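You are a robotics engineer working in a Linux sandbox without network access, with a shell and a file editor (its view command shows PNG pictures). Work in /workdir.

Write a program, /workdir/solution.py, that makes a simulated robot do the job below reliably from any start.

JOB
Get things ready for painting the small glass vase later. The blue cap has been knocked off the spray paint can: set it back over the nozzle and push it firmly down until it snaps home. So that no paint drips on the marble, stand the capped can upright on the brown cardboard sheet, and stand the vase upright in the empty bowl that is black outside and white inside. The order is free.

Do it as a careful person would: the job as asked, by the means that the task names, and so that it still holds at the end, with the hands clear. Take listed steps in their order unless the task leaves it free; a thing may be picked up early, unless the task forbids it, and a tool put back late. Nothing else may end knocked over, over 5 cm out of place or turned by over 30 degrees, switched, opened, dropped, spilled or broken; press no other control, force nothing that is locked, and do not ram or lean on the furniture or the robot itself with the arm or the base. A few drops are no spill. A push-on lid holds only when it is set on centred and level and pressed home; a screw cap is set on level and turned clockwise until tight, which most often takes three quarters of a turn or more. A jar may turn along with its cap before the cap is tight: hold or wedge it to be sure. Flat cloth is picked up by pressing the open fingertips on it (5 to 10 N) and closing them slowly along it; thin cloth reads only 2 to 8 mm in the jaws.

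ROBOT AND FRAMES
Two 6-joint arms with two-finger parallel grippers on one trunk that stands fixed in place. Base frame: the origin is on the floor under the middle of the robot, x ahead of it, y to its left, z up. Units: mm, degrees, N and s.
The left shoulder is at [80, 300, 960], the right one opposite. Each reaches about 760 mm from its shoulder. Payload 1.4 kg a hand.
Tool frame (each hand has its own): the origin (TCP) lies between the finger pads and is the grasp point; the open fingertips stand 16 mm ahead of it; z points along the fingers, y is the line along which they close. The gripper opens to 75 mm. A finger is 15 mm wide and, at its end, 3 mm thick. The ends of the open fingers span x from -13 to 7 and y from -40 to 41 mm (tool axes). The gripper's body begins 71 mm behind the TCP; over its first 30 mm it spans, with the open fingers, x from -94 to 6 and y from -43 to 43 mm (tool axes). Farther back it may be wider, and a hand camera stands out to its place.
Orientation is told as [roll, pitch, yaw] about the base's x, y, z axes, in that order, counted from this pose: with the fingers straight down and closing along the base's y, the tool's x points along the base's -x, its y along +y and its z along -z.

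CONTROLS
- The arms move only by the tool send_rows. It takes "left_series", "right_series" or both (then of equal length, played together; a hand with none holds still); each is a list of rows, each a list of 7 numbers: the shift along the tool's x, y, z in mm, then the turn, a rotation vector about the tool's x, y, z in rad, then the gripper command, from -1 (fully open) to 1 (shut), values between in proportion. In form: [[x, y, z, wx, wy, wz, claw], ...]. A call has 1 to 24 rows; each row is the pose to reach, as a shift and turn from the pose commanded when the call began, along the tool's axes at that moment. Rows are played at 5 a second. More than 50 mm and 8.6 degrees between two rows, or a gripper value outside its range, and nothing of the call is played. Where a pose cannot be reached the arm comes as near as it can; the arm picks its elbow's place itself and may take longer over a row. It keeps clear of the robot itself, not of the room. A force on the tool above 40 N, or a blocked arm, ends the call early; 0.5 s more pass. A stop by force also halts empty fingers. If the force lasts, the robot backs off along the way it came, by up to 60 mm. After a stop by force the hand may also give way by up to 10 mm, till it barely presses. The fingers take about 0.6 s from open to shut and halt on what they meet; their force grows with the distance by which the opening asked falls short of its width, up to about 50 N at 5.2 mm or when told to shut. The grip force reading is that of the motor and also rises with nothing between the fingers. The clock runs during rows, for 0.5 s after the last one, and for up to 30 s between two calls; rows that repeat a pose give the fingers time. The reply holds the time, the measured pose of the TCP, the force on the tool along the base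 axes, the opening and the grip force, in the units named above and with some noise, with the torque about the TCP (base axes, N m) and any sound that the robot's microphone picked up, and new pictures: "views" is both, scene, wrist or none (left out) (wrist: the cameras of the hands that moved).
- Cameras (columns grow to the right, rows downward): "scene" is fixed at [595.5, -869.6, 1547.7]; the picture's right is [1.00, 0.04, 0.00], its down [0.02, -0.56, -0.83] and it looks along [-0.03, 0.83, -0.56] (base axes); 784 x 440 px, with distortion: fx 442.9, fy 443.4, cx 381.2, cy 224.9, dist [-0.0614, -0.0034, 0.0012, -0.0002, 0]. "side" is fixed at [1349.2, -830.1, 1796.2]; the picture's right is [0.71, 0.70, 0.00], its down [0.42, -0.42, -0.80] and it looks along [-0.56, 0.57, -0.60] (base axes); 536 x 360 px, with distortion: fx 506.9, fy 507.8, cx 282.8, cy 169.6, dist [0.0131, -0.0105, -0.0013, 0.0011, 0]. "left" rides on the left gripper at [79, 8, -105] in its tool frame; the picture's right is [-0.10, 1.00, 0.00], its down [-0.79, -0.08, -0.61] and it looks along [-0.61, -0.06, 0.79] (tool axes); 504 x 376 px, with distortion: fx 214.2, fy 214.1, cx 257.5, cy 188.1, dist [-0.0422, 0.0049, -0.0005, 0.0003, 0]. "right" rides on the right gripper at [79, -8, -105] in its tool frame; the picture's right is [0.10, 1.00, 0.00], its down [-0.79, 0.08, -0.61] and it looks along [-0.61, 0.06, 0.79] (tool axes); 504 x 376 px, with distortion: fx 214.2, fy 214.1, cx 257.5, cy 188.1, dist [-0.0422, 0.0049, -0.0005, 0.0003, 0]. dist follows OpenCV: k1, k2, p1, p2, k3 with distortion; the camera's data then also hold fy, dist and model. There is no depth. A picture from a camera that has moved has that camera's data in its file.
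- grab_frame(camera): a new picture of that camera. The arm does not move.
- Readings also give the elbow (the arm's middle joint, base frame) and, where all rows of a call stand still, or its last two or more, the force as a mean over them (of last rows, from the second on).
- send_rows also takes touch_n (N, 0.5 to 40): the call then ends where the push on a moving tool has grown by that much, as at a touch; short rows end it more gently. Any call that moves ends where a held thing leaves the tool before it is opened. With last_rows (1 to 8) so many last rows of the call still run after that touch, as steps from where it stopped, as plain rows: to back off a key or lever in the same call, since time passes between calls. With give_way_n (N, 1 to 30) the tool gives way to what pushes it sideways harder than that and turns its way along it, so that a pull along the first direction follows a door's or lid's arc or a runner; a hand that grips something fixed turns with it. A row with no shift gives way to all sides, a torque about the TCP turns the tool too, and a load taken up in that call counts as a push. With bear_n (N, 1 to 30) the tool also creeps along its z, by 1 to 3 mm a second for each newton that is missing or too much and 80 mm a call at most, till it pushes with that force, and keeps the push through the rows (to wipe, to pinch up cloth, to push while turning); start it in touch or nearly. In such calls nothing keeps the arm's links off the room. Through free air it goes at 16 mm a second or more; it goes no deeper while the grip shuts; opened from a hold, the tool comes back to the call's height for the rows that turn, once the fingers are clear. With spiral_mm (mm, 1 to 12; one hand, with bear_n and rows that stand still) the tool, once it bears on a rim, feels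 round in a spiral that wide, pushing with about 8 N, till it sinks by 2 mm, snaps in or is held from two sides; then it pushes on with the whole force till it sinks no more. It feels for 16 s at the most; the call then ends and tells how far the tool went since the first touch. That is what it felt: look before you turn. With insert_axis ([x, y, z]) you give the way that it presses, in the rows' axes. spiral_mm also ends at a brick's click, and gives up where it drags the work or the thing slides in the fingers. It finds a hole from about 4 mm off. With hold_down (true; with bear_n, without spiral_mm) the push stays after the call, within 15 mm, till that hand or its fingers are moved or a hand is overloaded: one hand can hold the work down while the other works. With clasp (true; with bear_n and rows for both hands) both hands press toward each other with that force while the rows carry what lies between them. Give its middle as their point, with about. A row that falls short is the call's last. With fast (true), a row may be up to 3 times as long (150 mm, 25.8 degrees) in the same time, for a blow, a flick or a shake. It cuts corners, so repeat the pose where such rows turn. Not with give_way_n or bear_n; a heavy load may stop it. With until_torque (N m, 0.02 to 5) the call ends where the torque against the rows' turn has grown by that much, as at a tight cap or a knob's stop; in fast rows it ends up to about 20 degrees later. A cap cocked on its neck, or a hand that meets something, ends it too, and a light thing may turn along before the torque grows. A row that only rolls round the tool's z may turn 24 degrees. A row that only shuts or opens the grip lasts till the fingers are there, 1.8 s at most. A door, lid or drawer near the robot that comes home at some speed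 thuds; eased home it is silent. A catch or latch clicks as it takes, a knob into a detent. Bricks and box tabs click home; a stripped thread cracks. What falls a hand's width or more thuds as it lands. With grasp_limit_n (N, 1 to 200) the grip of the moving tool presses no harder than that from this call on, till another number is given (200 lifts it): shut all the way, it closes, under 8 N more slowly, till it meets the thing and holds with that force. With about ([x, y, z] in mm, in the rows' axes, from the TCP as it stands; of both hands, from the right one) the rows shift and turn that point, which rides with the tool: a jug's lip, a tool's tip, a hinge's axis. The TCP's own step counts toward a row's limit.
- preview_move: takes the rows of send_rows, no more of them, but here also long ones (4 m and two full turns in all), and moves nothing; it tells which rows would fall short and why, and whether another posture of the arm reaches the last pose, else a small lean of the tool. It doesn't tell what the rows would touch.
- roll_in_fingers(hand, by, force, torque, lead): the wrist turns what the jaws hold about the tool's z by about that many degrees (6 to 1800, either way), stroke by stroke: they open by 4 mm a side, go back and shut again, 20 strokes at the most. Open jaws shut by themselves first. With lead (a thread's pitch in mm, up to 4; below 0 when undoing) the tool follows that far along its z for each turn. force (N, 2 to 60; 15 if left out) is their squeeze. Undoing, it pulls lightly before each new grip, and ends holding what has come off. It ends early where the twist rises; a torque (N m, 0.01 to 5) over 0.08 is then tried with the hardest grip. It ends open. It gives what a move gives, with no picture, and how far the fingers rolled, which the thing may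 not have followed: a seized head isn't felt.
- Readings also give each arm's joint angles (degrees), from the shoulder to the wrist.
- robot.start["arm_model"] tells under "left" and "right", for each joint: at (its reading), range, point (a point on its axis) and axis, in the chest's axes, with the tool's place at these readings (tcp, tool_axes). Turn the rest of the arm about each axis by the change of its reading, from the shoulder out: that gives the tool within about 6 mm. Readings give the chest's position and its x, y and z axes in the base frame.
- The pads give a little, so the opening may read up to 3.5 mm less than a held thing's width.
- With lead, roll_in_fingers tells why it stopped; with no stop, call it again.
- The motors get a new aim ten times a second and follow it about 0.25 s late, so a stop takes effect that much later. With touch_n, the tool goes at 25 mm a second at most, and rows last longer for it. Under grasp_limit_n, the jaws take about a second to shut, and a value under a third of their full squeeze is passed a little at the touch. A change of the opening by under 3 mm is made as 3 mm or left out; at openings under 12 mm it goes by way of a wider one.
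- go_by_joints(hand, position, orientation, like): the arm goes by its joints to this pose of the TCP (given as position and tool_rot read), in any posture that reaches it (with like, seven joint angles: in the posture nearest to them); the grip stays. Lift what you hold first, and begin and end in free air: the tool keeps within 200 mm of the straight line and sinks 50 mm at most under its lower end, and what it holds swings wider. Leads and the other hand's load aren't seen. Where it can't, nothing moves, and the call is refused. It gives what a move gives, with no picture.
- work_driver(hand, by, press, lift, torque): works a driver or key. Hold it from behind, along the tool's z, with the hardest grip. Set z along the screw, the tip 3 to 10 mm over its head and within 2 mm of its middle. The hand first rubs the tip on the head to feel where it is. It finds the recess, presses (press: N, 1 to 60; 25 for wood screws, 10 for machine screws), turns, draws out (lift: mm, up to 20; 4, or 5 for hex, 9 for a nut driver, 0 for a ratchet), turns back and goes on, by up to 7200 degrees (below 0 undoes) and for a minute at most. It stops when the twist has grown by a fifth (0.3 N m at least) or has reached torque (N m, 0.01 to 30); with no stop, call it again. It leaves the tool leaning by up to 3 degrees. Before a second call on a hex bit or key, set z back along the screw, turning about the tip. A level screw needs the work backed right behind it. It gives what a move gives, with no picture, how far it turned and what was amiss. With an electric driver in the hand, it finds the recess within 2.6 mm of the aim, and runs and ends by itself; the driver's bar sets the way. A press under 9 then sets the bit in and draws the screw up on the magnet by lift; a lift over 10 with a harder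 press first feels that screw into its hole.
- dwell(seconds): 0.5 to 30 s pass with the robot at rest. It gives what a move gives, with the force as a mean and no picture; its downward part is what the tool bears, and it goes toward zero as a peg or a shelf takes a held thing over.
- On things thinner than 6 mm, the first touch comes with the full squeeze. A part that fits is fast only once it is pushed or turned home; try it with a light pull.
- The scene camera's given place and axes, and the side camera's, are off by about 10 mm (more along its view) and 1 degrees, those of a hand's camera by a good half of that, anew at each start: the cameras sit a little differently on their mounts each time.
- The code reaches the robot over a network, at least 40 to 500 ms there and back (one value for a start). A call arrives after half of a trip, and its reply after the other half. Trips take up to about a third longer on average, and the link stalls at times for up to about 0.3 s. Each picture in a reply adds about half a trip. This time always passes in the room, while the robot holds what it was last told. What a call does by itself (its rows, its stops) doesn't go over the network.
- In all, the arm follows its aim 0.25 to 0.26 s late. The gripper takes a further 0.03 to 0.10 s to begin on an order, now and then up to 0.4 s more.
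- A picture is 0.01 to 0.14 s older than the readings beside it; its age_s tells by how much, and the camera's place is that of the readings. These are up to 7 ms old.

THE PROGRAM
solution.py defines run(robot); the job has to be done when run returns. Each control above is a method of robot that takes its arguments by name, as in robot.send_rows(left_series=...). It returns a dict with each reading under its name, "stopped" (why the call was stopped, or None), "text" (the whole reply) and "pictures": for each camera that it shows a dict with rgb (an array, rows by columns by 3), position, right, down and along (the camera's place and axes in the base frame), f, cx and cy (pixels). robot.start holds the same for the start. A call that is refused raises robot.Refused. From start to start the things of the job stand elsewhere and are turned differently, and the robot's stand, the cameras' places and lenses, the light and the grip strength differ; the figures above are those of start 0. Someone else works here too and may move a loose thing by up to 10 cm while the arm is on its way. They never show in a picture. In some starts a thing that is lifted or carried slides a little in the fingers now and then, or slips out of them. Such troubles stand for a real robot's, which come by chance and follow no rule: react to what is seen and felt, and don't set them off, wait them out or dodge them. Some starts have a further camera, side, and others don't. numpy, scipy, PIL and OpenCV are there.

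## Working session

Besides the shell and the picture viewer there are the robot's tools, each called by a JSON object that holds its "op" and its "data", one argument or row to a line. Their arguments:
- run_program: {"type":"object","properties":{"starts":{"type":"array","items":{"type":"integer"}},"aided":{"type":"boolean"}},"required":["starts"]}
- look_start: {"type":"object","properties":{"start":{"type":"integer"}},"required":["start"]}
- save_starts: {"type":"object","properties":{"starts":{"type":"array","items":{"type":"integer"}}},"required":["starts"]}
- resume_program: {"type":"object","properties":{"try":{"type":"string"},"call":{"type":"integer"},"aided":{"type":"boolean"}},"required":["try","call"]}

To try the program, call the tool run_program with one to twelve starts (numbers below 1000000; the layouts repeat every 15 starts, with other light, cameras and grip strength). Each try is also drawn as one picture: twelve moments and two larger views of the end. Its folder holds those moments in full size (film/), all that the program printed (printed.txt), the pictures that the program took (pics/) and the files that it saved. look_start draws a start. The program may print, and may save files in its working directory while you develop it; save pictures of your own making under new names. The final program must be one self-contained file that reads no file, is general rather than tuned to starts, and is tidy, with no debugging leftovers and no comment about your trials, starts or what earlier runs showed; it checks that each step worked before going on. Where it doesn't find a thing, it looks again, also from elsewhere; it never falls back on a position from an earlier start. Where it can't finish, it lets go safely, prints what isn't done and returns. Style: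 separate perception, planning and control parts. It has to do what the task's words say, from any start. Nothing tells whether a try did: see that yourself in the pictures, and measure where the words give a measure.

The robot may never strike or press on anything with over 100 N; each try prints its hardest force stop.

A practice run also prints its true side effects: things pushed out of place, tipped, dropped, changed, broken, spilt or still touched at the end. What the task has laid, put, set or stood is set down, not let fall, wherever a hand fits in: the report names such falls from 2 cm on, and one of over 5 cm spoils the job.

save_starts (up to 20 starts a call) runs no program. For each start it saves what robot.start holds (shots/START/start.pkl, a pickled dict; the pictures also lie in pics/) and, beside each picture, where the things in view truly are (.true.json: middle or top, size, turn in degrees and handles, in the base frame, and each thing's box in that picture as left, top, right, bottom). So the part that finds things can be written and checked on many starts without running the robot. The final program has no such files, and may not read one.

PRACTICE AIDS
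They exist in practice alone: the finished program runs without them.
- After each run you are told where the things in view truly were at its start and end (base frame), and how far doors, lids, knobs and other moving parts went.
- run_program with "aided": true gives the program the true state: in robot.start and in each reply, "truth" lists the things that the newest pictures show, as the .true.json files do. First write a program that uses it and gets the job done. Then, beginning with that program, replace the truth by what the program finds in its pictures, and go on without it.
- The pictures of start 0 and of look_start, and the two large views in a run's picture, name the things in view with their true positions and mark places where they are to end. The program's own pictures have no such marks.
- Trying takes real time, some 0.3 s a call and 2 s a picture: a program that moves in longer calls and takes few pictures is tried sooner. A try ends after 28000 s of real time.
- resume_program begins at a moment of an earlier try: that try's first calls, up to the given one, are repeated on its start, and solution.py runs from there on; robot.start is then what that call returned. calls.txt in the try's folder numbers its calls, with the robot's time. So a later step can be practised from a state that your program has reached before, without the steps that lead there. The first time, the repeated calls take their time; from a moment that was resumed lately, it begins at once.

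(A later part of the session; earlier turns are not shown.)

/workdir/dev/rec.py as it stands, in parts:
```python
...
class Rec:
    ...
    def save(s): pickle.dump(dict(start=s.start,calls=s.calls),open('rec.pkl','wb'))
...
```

View /workdir/dev/slips_check.png

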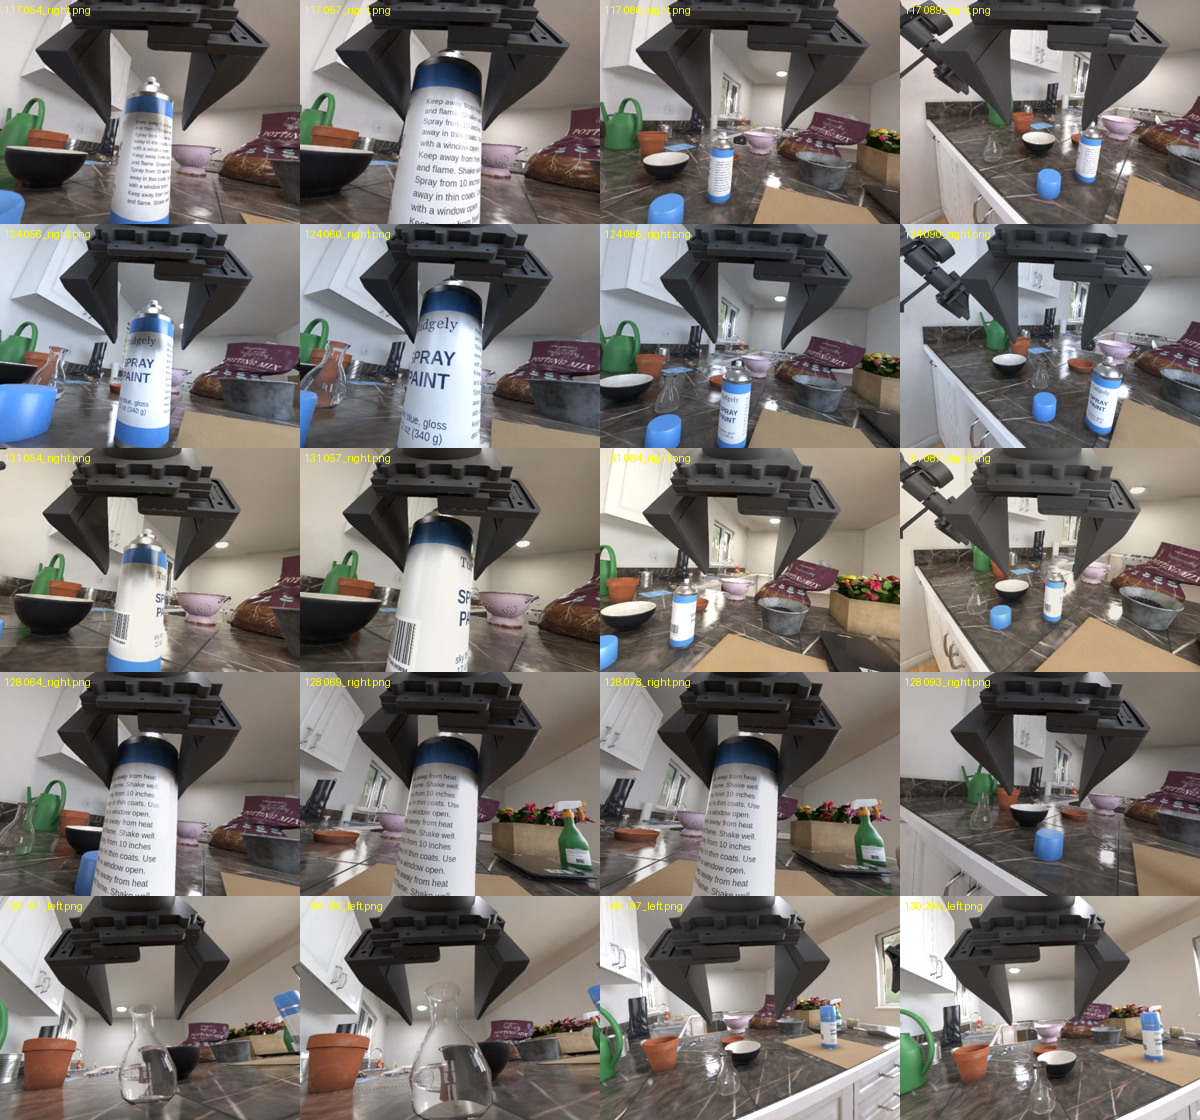

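{"op": "run_program", "data": {
  "starts": [4817,27343,90211,153008,268444,377905,461279,590636,654012,738153,846730,999981]
}}

```text
start 4817: the program ran to its end; ended at 345 s after 210 calls; force stops 0; side effects: none; picture: runs/054_start4817/film.png
truly, at the start (base frame, mm): spray paint can middle [604.0, -118.0, 998.0], turned 162.0 degrees; spray card top [602.0, -376.0, 913.0], turned -179.0 degrees; bud vase middle [523.0, 183.0, 968.0], turned -102.0 degrees; cereal bowl middle [685.0, 194.0, 944.0], turned 51.0 degrees; scrap cardboard sheet middle [602.0, -376.0, 912.0], turned -179.0 degrees; lid middle [570.0, -20.0, 933.0], turned -90.0 degrees; spray button middle [604.0, -118.0, 1096.0], slid to -0.0 (shut 0.0, open 3.0); left pot cupboard door middle [502.0, 381.0, 484.0], turned to 0.0 degrees (shut 0.0, open 108.0)
truly, at the end (base frame, mm): spray paint can middle [602.0, -367.0, 1002.0], turned 136.0 degrees; spray card top [602.0, -376.0, 913.0], turned -179.0 degrees; bud vase middle [678.0, 191.0, 976.0], turned -91.0 degrees; cereal bowl middle [685.0, 194.0, 944.0], turned 51.0 degrees; lid middle [602.0, -367.0, 1091.0], turned -126.0 degrees; scrap cardboard sheet middle [602.0, -376.0, 912.0], turned -179.0 degrees
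truly, parts that move: spray button slides from 0 (shut) to 3 (open) mm: -0 at the start, -0 to -0 on the way, -0 at the end; left pot cupboard door turns from 0 (shut) to 108 (open) degrees: 0 at the start, 0 to 0 on the way, 0 at the end; top tool unit drawer slides from 0 (shut) to 475 (open) mm: 0 at the start, 0 to 0 on the way, 0 at the end; kitchen scale tare button slides from 0 (shut) to 2 (open) mm: -0 at the start, -0 to -0 on the way, -0 at the end
Done.

start 27343: the program ran to its end; ended at 401 s after 241 calls; force stops 0; side effects: none; picture: runs/054_start27343/film.png
truly, at the start (base frame, mm): spray paint can middle [706.0, -121.0, 998.0], turned 64.0 degrees; spray card top [720.0, -361.0, 913.0], turned -5.0 degrees; bud vase middle [545.0, 136.0, 968.0], turned -165.0 degrees; cereal bowl middle [722.0, 181.0, 944.0], turned 95.0 degrees; scrap cardboard sheet middle [720.0, -361.0, 912.0], turned -5.0 degrees; lid middle [620.0, -20.0, 933.0], turned -90.0 degrees; spray button middle [706.0, -121.0, 1096.0], slid to -0.0 (shut 0.0, open 3.0); left pot cupboard door middle [552.0, 381.0, 484.0], turned to 0.0 degrees (shut 0.0, open 108.0)
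truly, at the end (base frame, mm): spray paint can middle [721.0, -360.0, 1002.0], turned 42.0 degrees; spray card top [720.0, -361.0, 913.0], turned -5.0 degrees; bud vase middle [716.0, 172.0, 976.0], turned -156.0 degrees; cereal bowl middle [722.0, 181.0, 944.0], turned 95.0 degrees; lid middle [721.0, -360.0, 1091.0], turned -122.0 degrees; scrap cardboard sheet middle [720.0, -361.0, 912.0], turned -5.0 degrees
truly, parts that move: spray button slides from 0 (shut) to 3 (open) mm: -0 at the start, -0 to -0 on the way, -0 at the end; left pot cupboard door turns from 0 (shut) to 108 (open) degrees: 0 at the start, 0 to 0 on the way, 0 at the end; top tool unit drawer slides from 0 (shut) to 475 (open) mm: 0 at the start, 0 to 0 on the way, 0 at the end; kitchen scale tare button slides from 0 (shut) to 2 (open) mm: -0 at the start, -0 to -0 on the way, -0 at the end
Done.

start 90211: the program ran to its end; ended at 352 s after 206 calls; force stops 0; side effects: none; picture: runs/054_start90211/film.png
truly, at the start (base frame, mm): spray paint can middle [493.0, -118.0, 998.0], turned 122.0 degrees; spray card top [645.0, -345.0, 913.0], turned 0.0 degrees; bud vase middle [488.0, 81.0, 968.0], turned -139.0 degrees; cereal bowl middle [696.0, 52.0, 944.0], turned 177.0 degrees; scrap cardboard sheet middle [645.0, -345.0, 912.0], turned 0.0 degrees; spray button middle [493.0, -118.0, 1096.0], slid to -0.0 (shut 0.0, open 3.0); lid middle [570.0, -20.0, 933.0], turned -90.0 degrees; top tool unit drawer middle [699.0, -567.0, 771.0], slid to 0.0 (shut 0.0, open 475.0); left pot cupboard door middle [502.0, 381.0, 484.0], turned to 0.0 degrees (shut 0.0, open 108.0); potting scoop middle [600.0, -700.0, 931.0], turned 0.0 degrees
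truly, at the end (base frame, mm): spray paint can middle [605.0, -333.0, 1002.0], turned 96.0 degrees; spray card top [645.0, -345.0, 913.0], turned 0.0 degrees; bud vase middle [689.0, 47.0, 976.0], turned -133.0 degrees; cereal bowl middle [696.0, 52.0, 944.0], turned 177.0 degrees; lid middle [605.0, -333.0, 1091.0], turned -123.0 degrees; scrap cardboard sheet middle [645.0, -345.0, 912.0], turned 0.0 degrees
truly, parts that move: spray button slides from 0 (shut) to 3 (open) mm: -0 at the start, -0 to -0 on the way, -0 at the end; top tool unit drawer slides from 0 (shut) to 475 (open) mm: 0 at the start, 0 to 0 on the way, 0 at the end; left pot cupboard door turns from 0 (shut) to 108 (open) degrees: 0 at the start, 0 to 0 on the way, 0 at the end; kitchen scale tare button slides from 0 (shut) to 2 (open) mm: -0 at the start, -0 to -0 on the way, -0 at the end
Done.

start 153008: the program ran to its end; ended at 506 s after 244 calls; force stops 0; side effects: none; picture: runs/054_start153008/film.png
truly, at the start (base frame, mm): spray paint can middle [550.0, -112.0, 998.0], turned 153.0 degrees; spray card top [648.0, -348.0, 913.0], turned 178.0 degrees; bud vase middle [596.0, 207.0, 968.0], turned 88.0 degrees; cereal bowl middle [751.0, 143.0, 944.0], turned 123.0 degrees; scrap cardboard sheet middle [648.0, -348.0, 912.0], turned 178.0 degrees; spray button middle [550.0, -112.0, 1096.0], slid to -0.0 (shut 0.0, open 3.0); lid middle [620.0, -20.0, 933.0], turned -90.0 degrees; left pot cupboard door middle [552.0, 381.0, 484.0], turned to 0.0 degrees (shut 0.0, open 108.0)
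truly, at the end (base frame, mm): spray paint can middle [629.0, -340.0, 1002.0], turned 127.0 degrees; spray card top [648.0, -348.0, 913.0], turned 178.0 degrees; bud vase middle [751.0, 137.0, 976.0], turned 88.0 degrees; cereal bowl middle [751.0, 143.0, 944.0], turned 123.0 degrees; lid middle [629.0, -340.0, 1091.0], turned -118.0 degrees; scrap cardboard sheet middle [648.0, -348.0, 912.0], turned 178.0 degrees
truly, parts that move: spray button slides from 0 (shut) to 3 (open) mm: -0 at the start, -0 to -0 on the way, -0 at the end; left pot cupboard door turns from 0 (shut) to 108 (open) degrees: 0 at the start, 0 to 0 on the way, 0 at the end; top tool unit drawer slides from 0 (shut) to 475 (open) mm: 0 at the start, 0 to 0 on the way, 0 at the end; kitchen scale tare button slides from 0 (shut) to 2 (open) mm: -0 at the start, -0 to -0 on the way, -0 at the end
Setback: the vase is not where it was
Done.

start 268444: the program ran to its end; ended at 373 s after 251 calls; force stops 0; side effects: none; picture: runs/054_start268444/film.png
truly, at the start (base frame, mm): spray paint can middle [531.0, -155.0, 998.0], turned -101.0 degrees; spray card top [545.0, -345.0, 913.0], turned 0.0 degrees; bud vase middle [561.0, 76.0, 968.0], turned 90.0 degrees; cereal bowl middle [548.0, 254.0, 944.0], turned 147.0 degrees; scrap cardboard sheet middle [545.0, -345.0, 912.0], turned 0.0 degrees; lid middle [470.0, -20.0, 933.0], turned -90.0 degrees; spray button middle [531.0, -155.0, 1096.0], slid to -0.0 (shut 0.0, open 3.0); left pot cupboard door middle [402.0, 381.0, 484.0], turned to 0.0 degrees (shut 0.0, open 108.0)
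truly, at the end (base frame, mm): spray paint can middle [543.0, -341.0, 1002.0], turned -115.0 degrees; spray card top [545.0, -345.0, 913.0], turned 0.0 degrees; bud vase middle [545.0, 251.0, 976.0], turned 104.0 degrees; cereal bowl middle [548.0, 254.0, 944.0], turned 147.0 degrees; lid middle [543.0, -341.0, 1091.0], turned -133.0 degrees; scrap cardboard sheet middle [545.0, -345.0, 912.0], turned 0.0 degrees; clay plant pot middle [730.0, 400.0, 969.0], turned -90.0 degrees
truly, parts that move: spray button slides from 0 (shut) to 3 (open) mm: -0 at the start, -0 to -0 on the way, -0 at the end; left pot cupboard door turns from 0 (shut) to 108 (open) degrees: 0 at the start, 0 to 0 on the way, 0 at the end; top tool unit drawer slides from 0 (shut) to 475 (open) mm: 0 at the start, 0 to 0 on the way, 0 at the end; kitchen scale tare button slides from 0 (shut) to 2 (open) mm: -0 at the start, -0 to -0 on the way, -0 at the end
Setback: stopped in row 9 (right hand): the held thing left the tool; the commanded pose is now the measured one
Done.

start 377905: the program ran to its end; ended at 331 s after 205 calls; force stops 0; side effects: none; picture: runs/054_start377905/film.png
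truly, at the start (base frame, mm): spray paint can middle [669.0, -108.0, 998.0], turned -70.0 degrees; spray card top [645.0, -345.0, 913.0], turned 0.0 degrees; bud vase middle [558.0, 185.0, 968.0], turned 149.0 degrees; cereal bowl middle [709.0, 83.0, 944.0], turned -84.0 degrees; scrap cardboard sheet middle [645.0, -345.0, 912.0], turned 0.0 degrees; lid middle [570.0, -20.0, 933.0], turned -90.0 degrees; spray button middle [669.0, -108.0, 1096.0], slid to -0.0 (shut 0.0, open 3.0); top tool unit drawer middle [699.0, -567.0, 771.0], slid to 0.0 (shut 0.0, open 475.0); left pot cupboard door middle [502.0, 381.0, 484.0], turned to 0.0 degrees (shut 0.0, open 108.0); potting scoop middle [600.0, -700.0, 931.0], turned 0.0 degrees
truly, at the end (base frame, mm): spray paint can middle [616.0, -340.0, 1002.0], turned -92.0 degrees; spray card top [645.0, -345.0, 913.0], turned 0.0 degrees; bud vase middle [704.0, 79.0, 976.0], turned 144.0 degrees; cereal bowl middle [709.0, 83.0, 944.0], turned -84.0 degrees; lid middle [616.0, -340.0, 1091.0], turned -123.0 degrees; scrap cardboard sheet middle [645.0, -345.0, 912.0], turned 0.0 degrees
truly, parts that move: spray button slides from 0 (shut) to 3 (open) mm: -0 at the start, -0 to -0 on the way, -0 at the end; top tool unit drawer slides from 0 (shut) to 475 (open) mm: 0 at the start, 0 to 0 on the way, 0 at the end; left pot cupboard door turns from 0 (shut) to 108 (open) degrees: 0 at the start, 0 to 0 on the way, 0 at the end; kitchen scale tare button slides from 0 (shut) to 2 (open) mm: -0 at the start, -0 to -0 on the way, -0 at the end
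Done.

start 461279: the program ran to its end; ended at 335 s after 203 calls; force stops 0; side effects: none; picture: runs/054_start461279/film.png
truly, at the start (base frame, mm): spray paint can middle [605.0, -62.0, 998.0], turned -27.0 degrees; spray card top [581.0, -315.0, 913.0], turned -179.0 degrees; bud vase middle [431.0, 201.0, 968.0], turned 1.0 degrees; cereal bowl middle [653.0, 143.0, 944.0], turned -81.0 degrees; scrap cardboard sheet middle [581.0, -315.0, 912.0], turned -179.0 degrees; lid middle [520.0, 30.0, 933.0], turned -90.0 degrees; top tool unit drawer middle [649.0, -517.0, 771.0], slid to 0.0 (shut 0.0, open 475.0); potting scoop middle [550.0, -650.0, 931.0], turned 0.0 degrees; spray button middle [605.0, -62.0, 1096.0], slid to -0.0 (shut 0.0, open 3.0); left pot cupboard door middle [452.0, 431.0, 484.0], turned to 0.0 degrees (shut 0.0, open 108.0)
truly, at the end (base frame, mm): spray paint can middle [580.0, -309.0, 1002.0], turned -52.0 degrees; spray card top [581.0, -315.0, 913.0], turned -179.0 degrees; bud vase middle [651.0, 134.0, 976.0], turned 12.0 degrees; cereal bowl middle [653.0, 143.0, 944.0], turned -81.0 degrees; lid middle [580.0, -309.0, 1091.0], turned -129.0 degrees; scrap cardboard sheet middle [581.0, -315.0, 912.0], turned -179.0 degrees
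truly, parts that move: top tool unit drawer slides from 0 (shut) to 475 (open) mm: 0 at the start, 0 to 0 on the way, 0 at the end; spray button slides from 0 (shut) to 3 (open) mm: -0 at the start, -0 to -0 on the way, -0 at the end; left pot cupboard door turns from 0 (shut) to 108 (open) degrees: 0 at the start, 0 to 0 on the way, 0 at the end; kitchen scale tare button slides from 0 (shut) to 2 (open) mm: -0 at the start, -0 to -0 on the way, -0 at the end
Done.

start 590636: the program ran to its end; ended at 312 s after 201 calls; force stops 0; side effects: none; picture: runs/054_start590636/film.png
truly, at the start (base frame, mm): spray paint can middle [563.0, 25.0, 998.0], turned 22.0 degrees; spray card top [483.0, -223.0, 913.0], turned -3.0 degrees; bud vase middle [389.0, 234.0, 968.0], turned 123.0 degrees; cereal bowl middle [546.0, 240.0, 944.0], turned -4.0 degrees; lid middle [420.0, 130.0, 933.0], turned -90.0 degrees; potting scoop middle [450.0, -550.0, 931.0], turned 0.0 degrees; scrap cardboard sheet middle [483.0, -223.0, 912.0], turned -3.0 degrees; spray button middle [563.0, 25.0, 1096.0], slid to -0.0 (shut 0.0, open 3.0); top tool unit drawer middle [549.0, -417.0, 771.0], slid to 0.0 (shut 0.0, open 475.0)
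truly, at the end (base frame, mm): spray paint can middle [478.0, -226.0, 1002.0], turned -1.0 degrees; spray card top [483.0, -223.0, 913.0], turned -3.0 degrees; bud vase middle [544.0, 233.0, 976.0], turned 127.0 degrees; cereal bowl middle [546.0, 240.0, 944.0], turned -4.0 degrees; lid middle [478.0, -226.0, 1091.0], turned -131.0 degrees; scrap cardboard sheet middle [483.0, -223.0, 912.0], turned -3.0 degrees; potting scoop middle [450.0, -550.0, 931.0], turned 0.0 degrees; kitchen scale tare button middle [624.0, -535.0, 929.0], slid to -0.0 (shut 0.0, open 2.0)
truly, parts that move: spray button slides from 0 (shut) to 3 (open) mm: -0 at the start, -0 to -0 on the way, -0 at the end; top tool unit drawer slides from 0 (shut) to 475 (open) mm: 0 at the start, 0 to 0 on the way, 0 at the end; kitchen scale tare button slides from 0 (shut) to 2 (open) mm: -0 at the start, -0 to -0 on the way, -0 at the end
Done.

start 654012: the program ran to its end; ended at 583 s after 357 calls; force stops 0; side effects: none; picture: runs/054_start654012/film.png
truly, at the start (base frame, mm): spray paint can middle [596.0, -76.0, 998.0], turned -160.0 degrees; spray card top [545.0, -345.0, 913.0], turned 0.0 degrees; bud vase middle [437.0, 223.0, 968.0], turned -169.0 degrees; cereal bowl middle [617.0, 157.0, 944.0], turned 51.0 degrees; scrap cardboard sheet middle [545.0, -345.0, 912.0], turned 0.0 degrees; lid middle [470.0, -20.0, 933.0], turned -90.0 degrees; spray button middle [596.0, -76.0, 1096.0], slid to -0.0 (shut 0.0, open 3.0); left pot cupboard door middle [402.0, 381.0, 484.0], turned to 0.0 degrees (shut 0.0, open 108.0); clay plant pot middle [730.0, 400.0, 969.0], turned -90.0 degrees
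truly, at the end (base frame, mm): spray paint can middle [546.0, -344.0, 1002.0], turned 167.0 degrees; spray card top [545.0, -345.0, 913.0], turned 0.0 degrees; bud vase middle [619.0, 151.0, 976.0], turned -167.0 degrees; cereal bowl middle [617.0, 157.0, 944.0], turned 51.0 degrees; lid middle [546.0, -344.0, 1091.0], turned -130.0 degrees; scrap cardboard sheet middle [545.0, -345.0, 912.0], turned 0.0 degrees; clay plant pot middle [730.0, 400.0, 969.0], turned -90.0 degrees
truly, parts that move: spray button slides from 0 (shut) to 3 (open) mm: -0 at the start, -0 to -0 on the way, -0 at the end; left pot cupboard door turns from 0 (shut) to 108 (open) degrees: 0 at the start, 0 to 0 on the way, 0 at the end; top tool unit drawer slides from 0 (shut) to 475 (open) mm: 0 at the start, 0 to 0 on the way, 0 at the end; kitchen scale tare button slides from 0 (shut) to 2 (open) mm: -0 at the start, -0 to -0 on the way, -0 at the end
Setback: stopped in row 6 (right hand): the held thing left the tool; the commanded pose is now the measured one
Setback: stopped in row 10 (right hand): the held thing left the tool; the commanded pose is now the measured one
Setback: stopped in row 7 (left hand): the held thing left the tool; the commanded pose is now the measured one
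Done.

start 738153: the program ran to its end; ended at 376 s after 237 calls; force stops 0; side effects: none; picture: runs/054_start738153/film.png
truly, at the start (base frame, mm): spray paint can middle [624.0, -171.0, 998.0], turned -75.0 degrees; spray card top [702.0, -400.0, 913.0], turned -3.0 degrees; bud vase middle [564.0, 101.0, 968.0], turned -87.0 degrees; cereal bowl middle [723.0, 60.0, 944.0], turned -90.0 degrees; scrap cardboard sheet middle [702.0, -400.0, 912.0], turned -3.0 degrees; lid middle [620.0, -70.0, 933.0], turned -90.0 degrees; spray button middle [624.0, -171.0, 1096.0], slid to -0.0 (shut 0.0, open 3.0); left pot cupboard door middle [552.0, 331.0, 484.0], turned to 0.0 degrees (shut 0.0, open 108.0)
truly, at the end (base frame, mm): spray paint can middle [704.0, -397.0, 1002.0], turned -93.0 degrees; spray card top [702.0, -400.0, 913.0], turned -3.0 degrees; bud vase middle [717.0, 56.0, 976.0], turned -85.0 degrees; cereal bowl middle [723.0, 60.0, 944.0], turned -90.0 degrees; lid middle [704.0, -397.0, 1091.0], turned -118.0 degrees; scrap cardboard sheet middle [702.0, -400.0, 912.0], turned -3.0 degrees
truly, parts that move: spray button slides from 0 (shut) to 3 (open) mm: -0 at the start, -0 to -0 on the way, -0 at the end; left pot cupboard door turns from 0 (shut) to 108 (open) degrees: 0 at the start, 0 to 0 on the way, 0 at the end; top tool unit drawer slides from 0 (shut) to 475 (open) mm: 0 at the start, 0 to 0 on the way, 0 at the end; kitchen scale tare button slides from 0 (shut) to 2 (open) mm: -0 at the start, -0 to -0 on the way, -0 at the end
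Done.

start 846730: the program ran to its end; ended at 350 s after 203 calls; force stops 0; side effects: none; picture: runs/054_start846730/film.png
truly, at the start (base frame, mm): spray paint can middle [669.0, -108.0, 998.0], turned -70.0 degrees; spray card top [645.0, -345.0, 913.0], turned 0.0 degrees; bud vase middle [558.0, 185.0, 968.0], turned 149.0 degrees; cereal bowl middle [709.0, 83.0, 944.0], turned -84.0 degrees; scrap cardboard sheet middle [645.0, -345.0, 912.0], turned 0.0 degrees; lid middle [570.0, -20.0, 933.0], turned -90.0 degrees; spray button middle [669.0, -108.0, 1096.0], slid to -0.0 (shut 0.0, open 3.0); top tool unit drawer middle [699.0, -567.0, 771.0], slid to 0.0 (shut 0.0, open 475.0); left pot cupboard door middle [502.0, 381.0, 484.0], turned to 0.0 degrees (shut 0.0, open 108.0); potting scoop middle [600.0, -700.0, 931.0], turned 0.0 degrees
truly, at the end (base frame, mm): spray paint can middle [615.0, -338.0, 1002.0], turned -92.0 degrees; spray card top [645.0, -345.0, 913.0], turned 0.0 degrees; bud vase middle [716.0, 20.0, 976.0], turned 130.0 degrees; cereal bowl middle [726.0, 12.0, 944.0], turned -84.0 degrees; lid middle [615.0, -338.0, 1091.0], turned -117.0 degrees; scrap cardboard sheet middle [645.0, -345.0, 912.0], turned 0.0 degrees
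truly, parts that move: spray button slides from 0 (shut) to 3 (open) mm: -0 at the start, -0 to -0 on the way, -0 at the end; top tool unit drawer slides from 0 (shut) to 475 (open) mm: 0 at the start, 0 to 0 on the way, 0 at the end; left pot cupboard door turns from 0 (shut) to 108 (open) degrees: 0 at the start, 0 to 0 on the way, 0 at the end; kitchen scale tare button slides from 0 (shut) to 2 (open) mm: -0 at the start, -0 to -0 on the way, -0 at the end
Done.

start 999981: the program ran to its end; ended at 341 s after 199 calls; force stops 0; side effects: none; picture: runs/054_start999981/film.png
truly, at the start (base frame, mm): spray paint can middle [549.0, -117.0, 998.0], turned 16.0 degrees; spray card top [595.0, -345.0, 913.0], turned 0.0 degrees; bud vase middle [633.0, 61.0, 968.0], turned 123.0 degrees; cereal bowl middle [561.0, 250.0, 944.0], turned 158.0 degrees; scrap cardboard sheet middle [595.0, -345.0, 912.0], turned 0.0 degrees; lid middle [520.0, -20.0, 933.0], turned -90.0 degrees; spray button middle [549.0, -117.0, 1096.0], slid to -0.0 (shut 0.0, open 3.0); left pot cupboard door middle [452.0, 381.0, 484.0], turned to 0.0 degrees (shut 0.0, open 108.0)
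truly, at the end (base frame, mm): spray paint can middle [594.0, -341.0, 1002.0], turned -9.0 degrees; spray card top [595.0, -345.0, 913.0], turned 0.0 degrees; bud vase middle [562.0, 246.0, 976.0], turned 145.0 degrees; cereal bowl middle [561.0, 250.0, 944.0], turned 158.0 degrees; lid middle [594.0, -341.0, 1091.0], turned -129.0 degrees; scrap cardboard sheet middle [595.0, -345.0, 912.0], turned 0.0 degrees
truly, parts that move: spray button slides from 0 (shut) to 3 (open) mm: -0 at the start, -0 to -0 on the way, -0 at the end; left pot cupboard door turns from 0 (shut) to 108 (open) degrees: 0 at the start, 0 to 0 on the way, 0 at the end; top tool unit drawer slides from 0 (shut) to 475 (open) mm: 0 at the start, 0 to 0 on the way, 0 at the end; kitchen scale tare button slides from 0 (shut) to 2 (open) mm: -0 at the start, -0 to -0 on the way, -0 at the end
Done.
```

```bash
cd /workdir; python3 - <<'E'
import glob,os
from PIL import Image,ImageDraw
rows=[]
for run,hands in (('054_start268444',['right']),('054_start654012',['right','right','left'])):
    calls=[l.split() for l in open(f'runs/{run}/calls.txt')]
    js=[i for i,c in enumerate(calls) if c[-1]=='go_by_joints']; print(run,[calls[i] for i in js])
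    rows+=[(run,j,h,calls) for j,h in zip(js,hands)]
W,H=300,224
im=Image.new('RGB',(W*4,H*len(rows)))
for r,(run,call,hand,calls) in enumerate(rows):
    nb=sum(1 for c in calls[:call] if c[-1]=='grab_frame')
    grabbed=[p for p in sorted(glob.glob(f'runs/{run}/pics/*.png')) if not os.path.basename(p).startswith('000')]
    for c,p in enumerate([p for p in grabbed[:nb] if hand in p][-1:]+[p for p in grabbed[nb:] if hand in p][:3]):
        t=Image.open(p).convert('RGB').rotate(180).resize((W,H)); ImageDraw.Draw(t).text((4,4),run[9:]+' '+os.path.basename(p),fill=(255,255,0)); im.paste(t,(c*W,r*H))
im.save('/workdir/dev/slips_check2.png')
E
echo; for k in "left the tool" "not where it was" "blocked" "^Done" "Not done"; do echo "$k: runs $(grep -l "$k" runs/05[234]_start*/printed.txt | wc -l), lines $(cat runs/05[234]_start*/printed.txt | grep -c "$k")"; done
cmp solution.py runs/054_start999981/solution.py && cmp solution.py runs/052_start114/solution.py && echo "solution.py is the tested file"
grep -n -i "open(\|pickle\|truth\|imwrite\|\.save\|sleep\|trial\|debug" solution.py; grep -n "print(" solution.py
```

```text
054_start268444 [['55', '99.2', 's', 'go_by_joints']]
054_start654012 [['55', '102.0', 's', 'go_by_joints'], ['104', '173.6', 's', 'go_by_joints'], ['266', '420.2', 's', 'go_by_joints']]

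left the tool: runs 6, lines 8
not where it was: runs 7, lines 7
blocked: runs 1, lines 1
^Done: runs 36, lines 36
Not done: runs 0, lines 0
solution.py is the tested file
663:        trials = strayed + step * steps
664:        axes = axes_along(unit(axis + trials[:, 3:] @ [aside, np.cross(axis, aside)]))
665:        places = on_axis(guess, pivot) + trials[:, :3] - pivot * axes[..., 2]
667:        best = np.argmax(scores - 0.02 * ((trials / (spread + 1e-9)) ** 2).sum(-1))
668:        strayed = trials[best]
2023:                print("Setback while clearing:", setback)
2036:                print("Setback:", setback)
2054:    print("Not done: " + "; ".join(undone) if undone else "Done.")
```

View /workdir/dev/slips_check2.png

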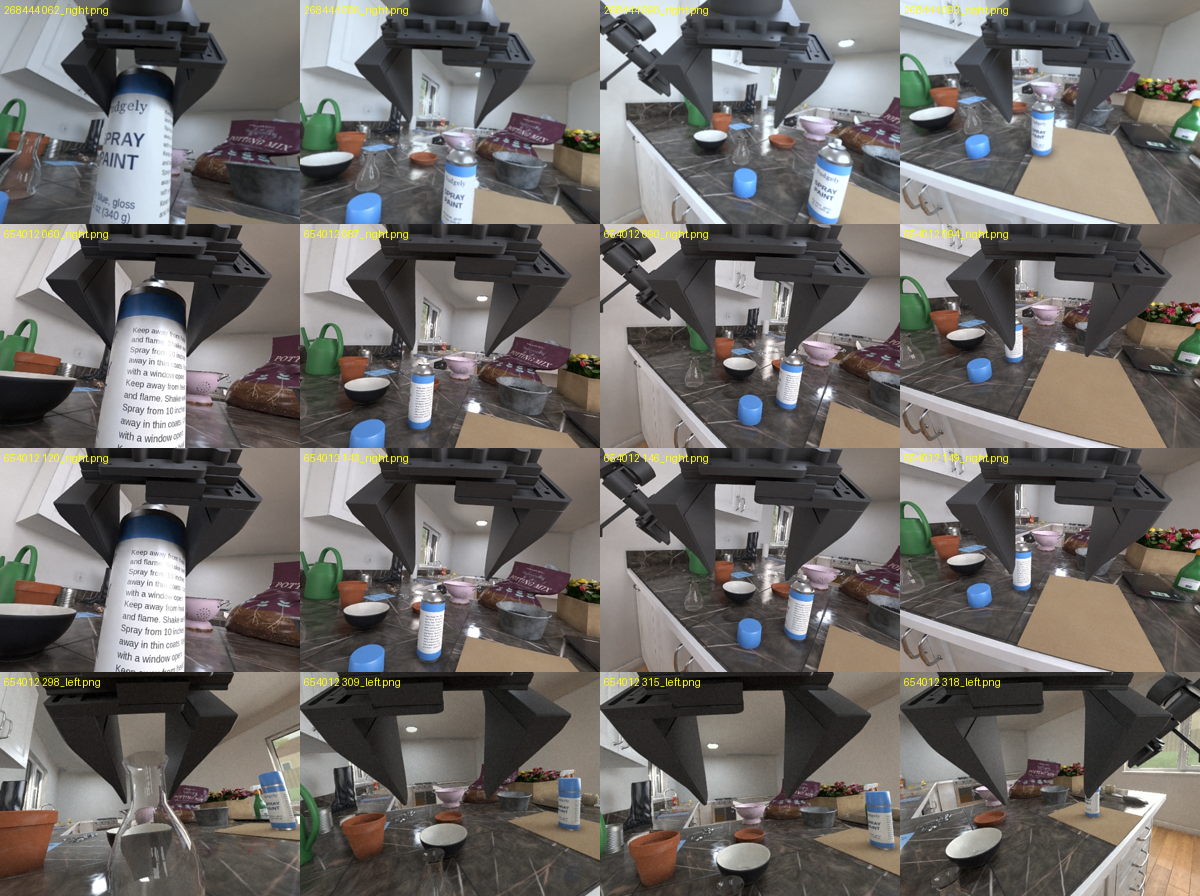

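```bash
cd /workdir; ls runs/054_start654012/pics | awk -F_ '$1>=305' | tr '\n' ' '; python3 - <<'E'
import glob,os
from PIL import Image,ImageDraw
ps=[p for p in sorted(glob.glob('runs/054_start654012/pics/*.png')) if int(os.path.basename(p)[:3])>=319 and ('left' in p or 'right' in p)][:8]
W,H=320,240
im=Image.new('RGB',(W*4,H*2))
for i,p in enumerate(ps):
    t=Image.open(p).convert('RGB').rotate(180).resize((W,H)); ImageDraw.Draw(t).text((4,4),os.path.basename(p),fill=(255,255,0)); im.paste(t,(i%4*W,i//4*H))
im.save('/workdir/dev/slips_check3.png')
E
```

```text
309_left.json 309_left.png 311_scene.json 311_scene.png 312_side.json 312_side.png 315_left.json 315_left.png 318_left.json 318_left.png 321_left.json 321_left.png 325_right.json 325_right.png 328_right.json 328_right.png 332_right.json 332_right.png 334_scene.json 334_scene.png 335_side.json 335_side.png 340_left.json 340_left.png 343_left.json 343_left.png 346_left.json 346_left.png 349_left.json 349_left.png 352_left.json 352_left.png 357_left.json 357_left.png 359_scene.json 359_scene.png 360_side.json 360_side.png 363_left.json 363_left.png 366_left.json 366_left.png 368_scene.json 368_scene.png 369_side.json 369_side.png 383_left.json 383_left.png 385_scene.json 385_scene.png 386_side.json 386_side.png 389_right.json 389_right.png 393_left.json 393_left.png 395_scene.json 395_scene.png 396_side.json 396_side.png 
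```

View /workdir/dev/slips_check3.png

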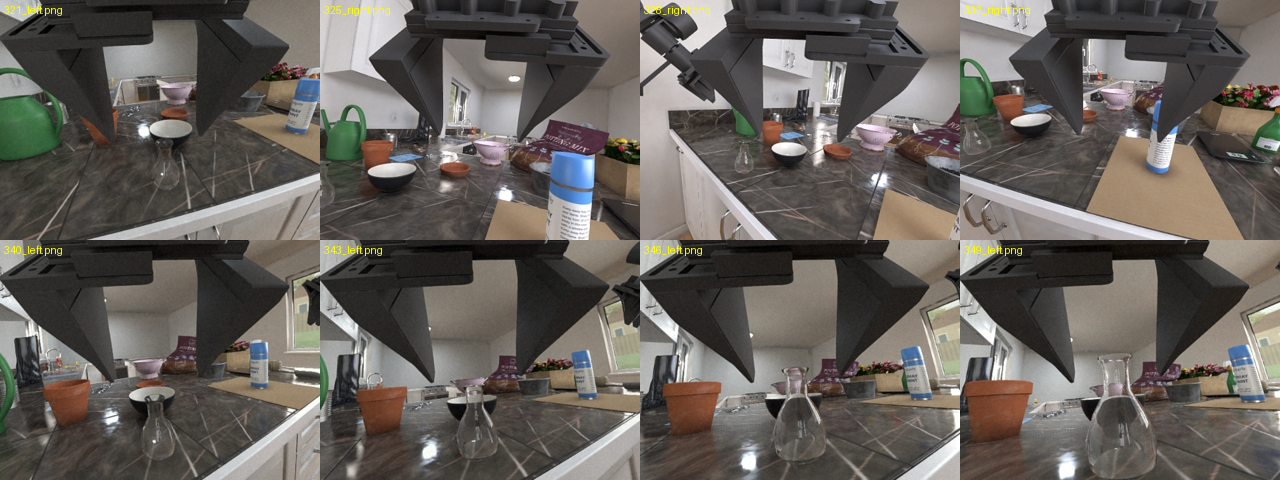

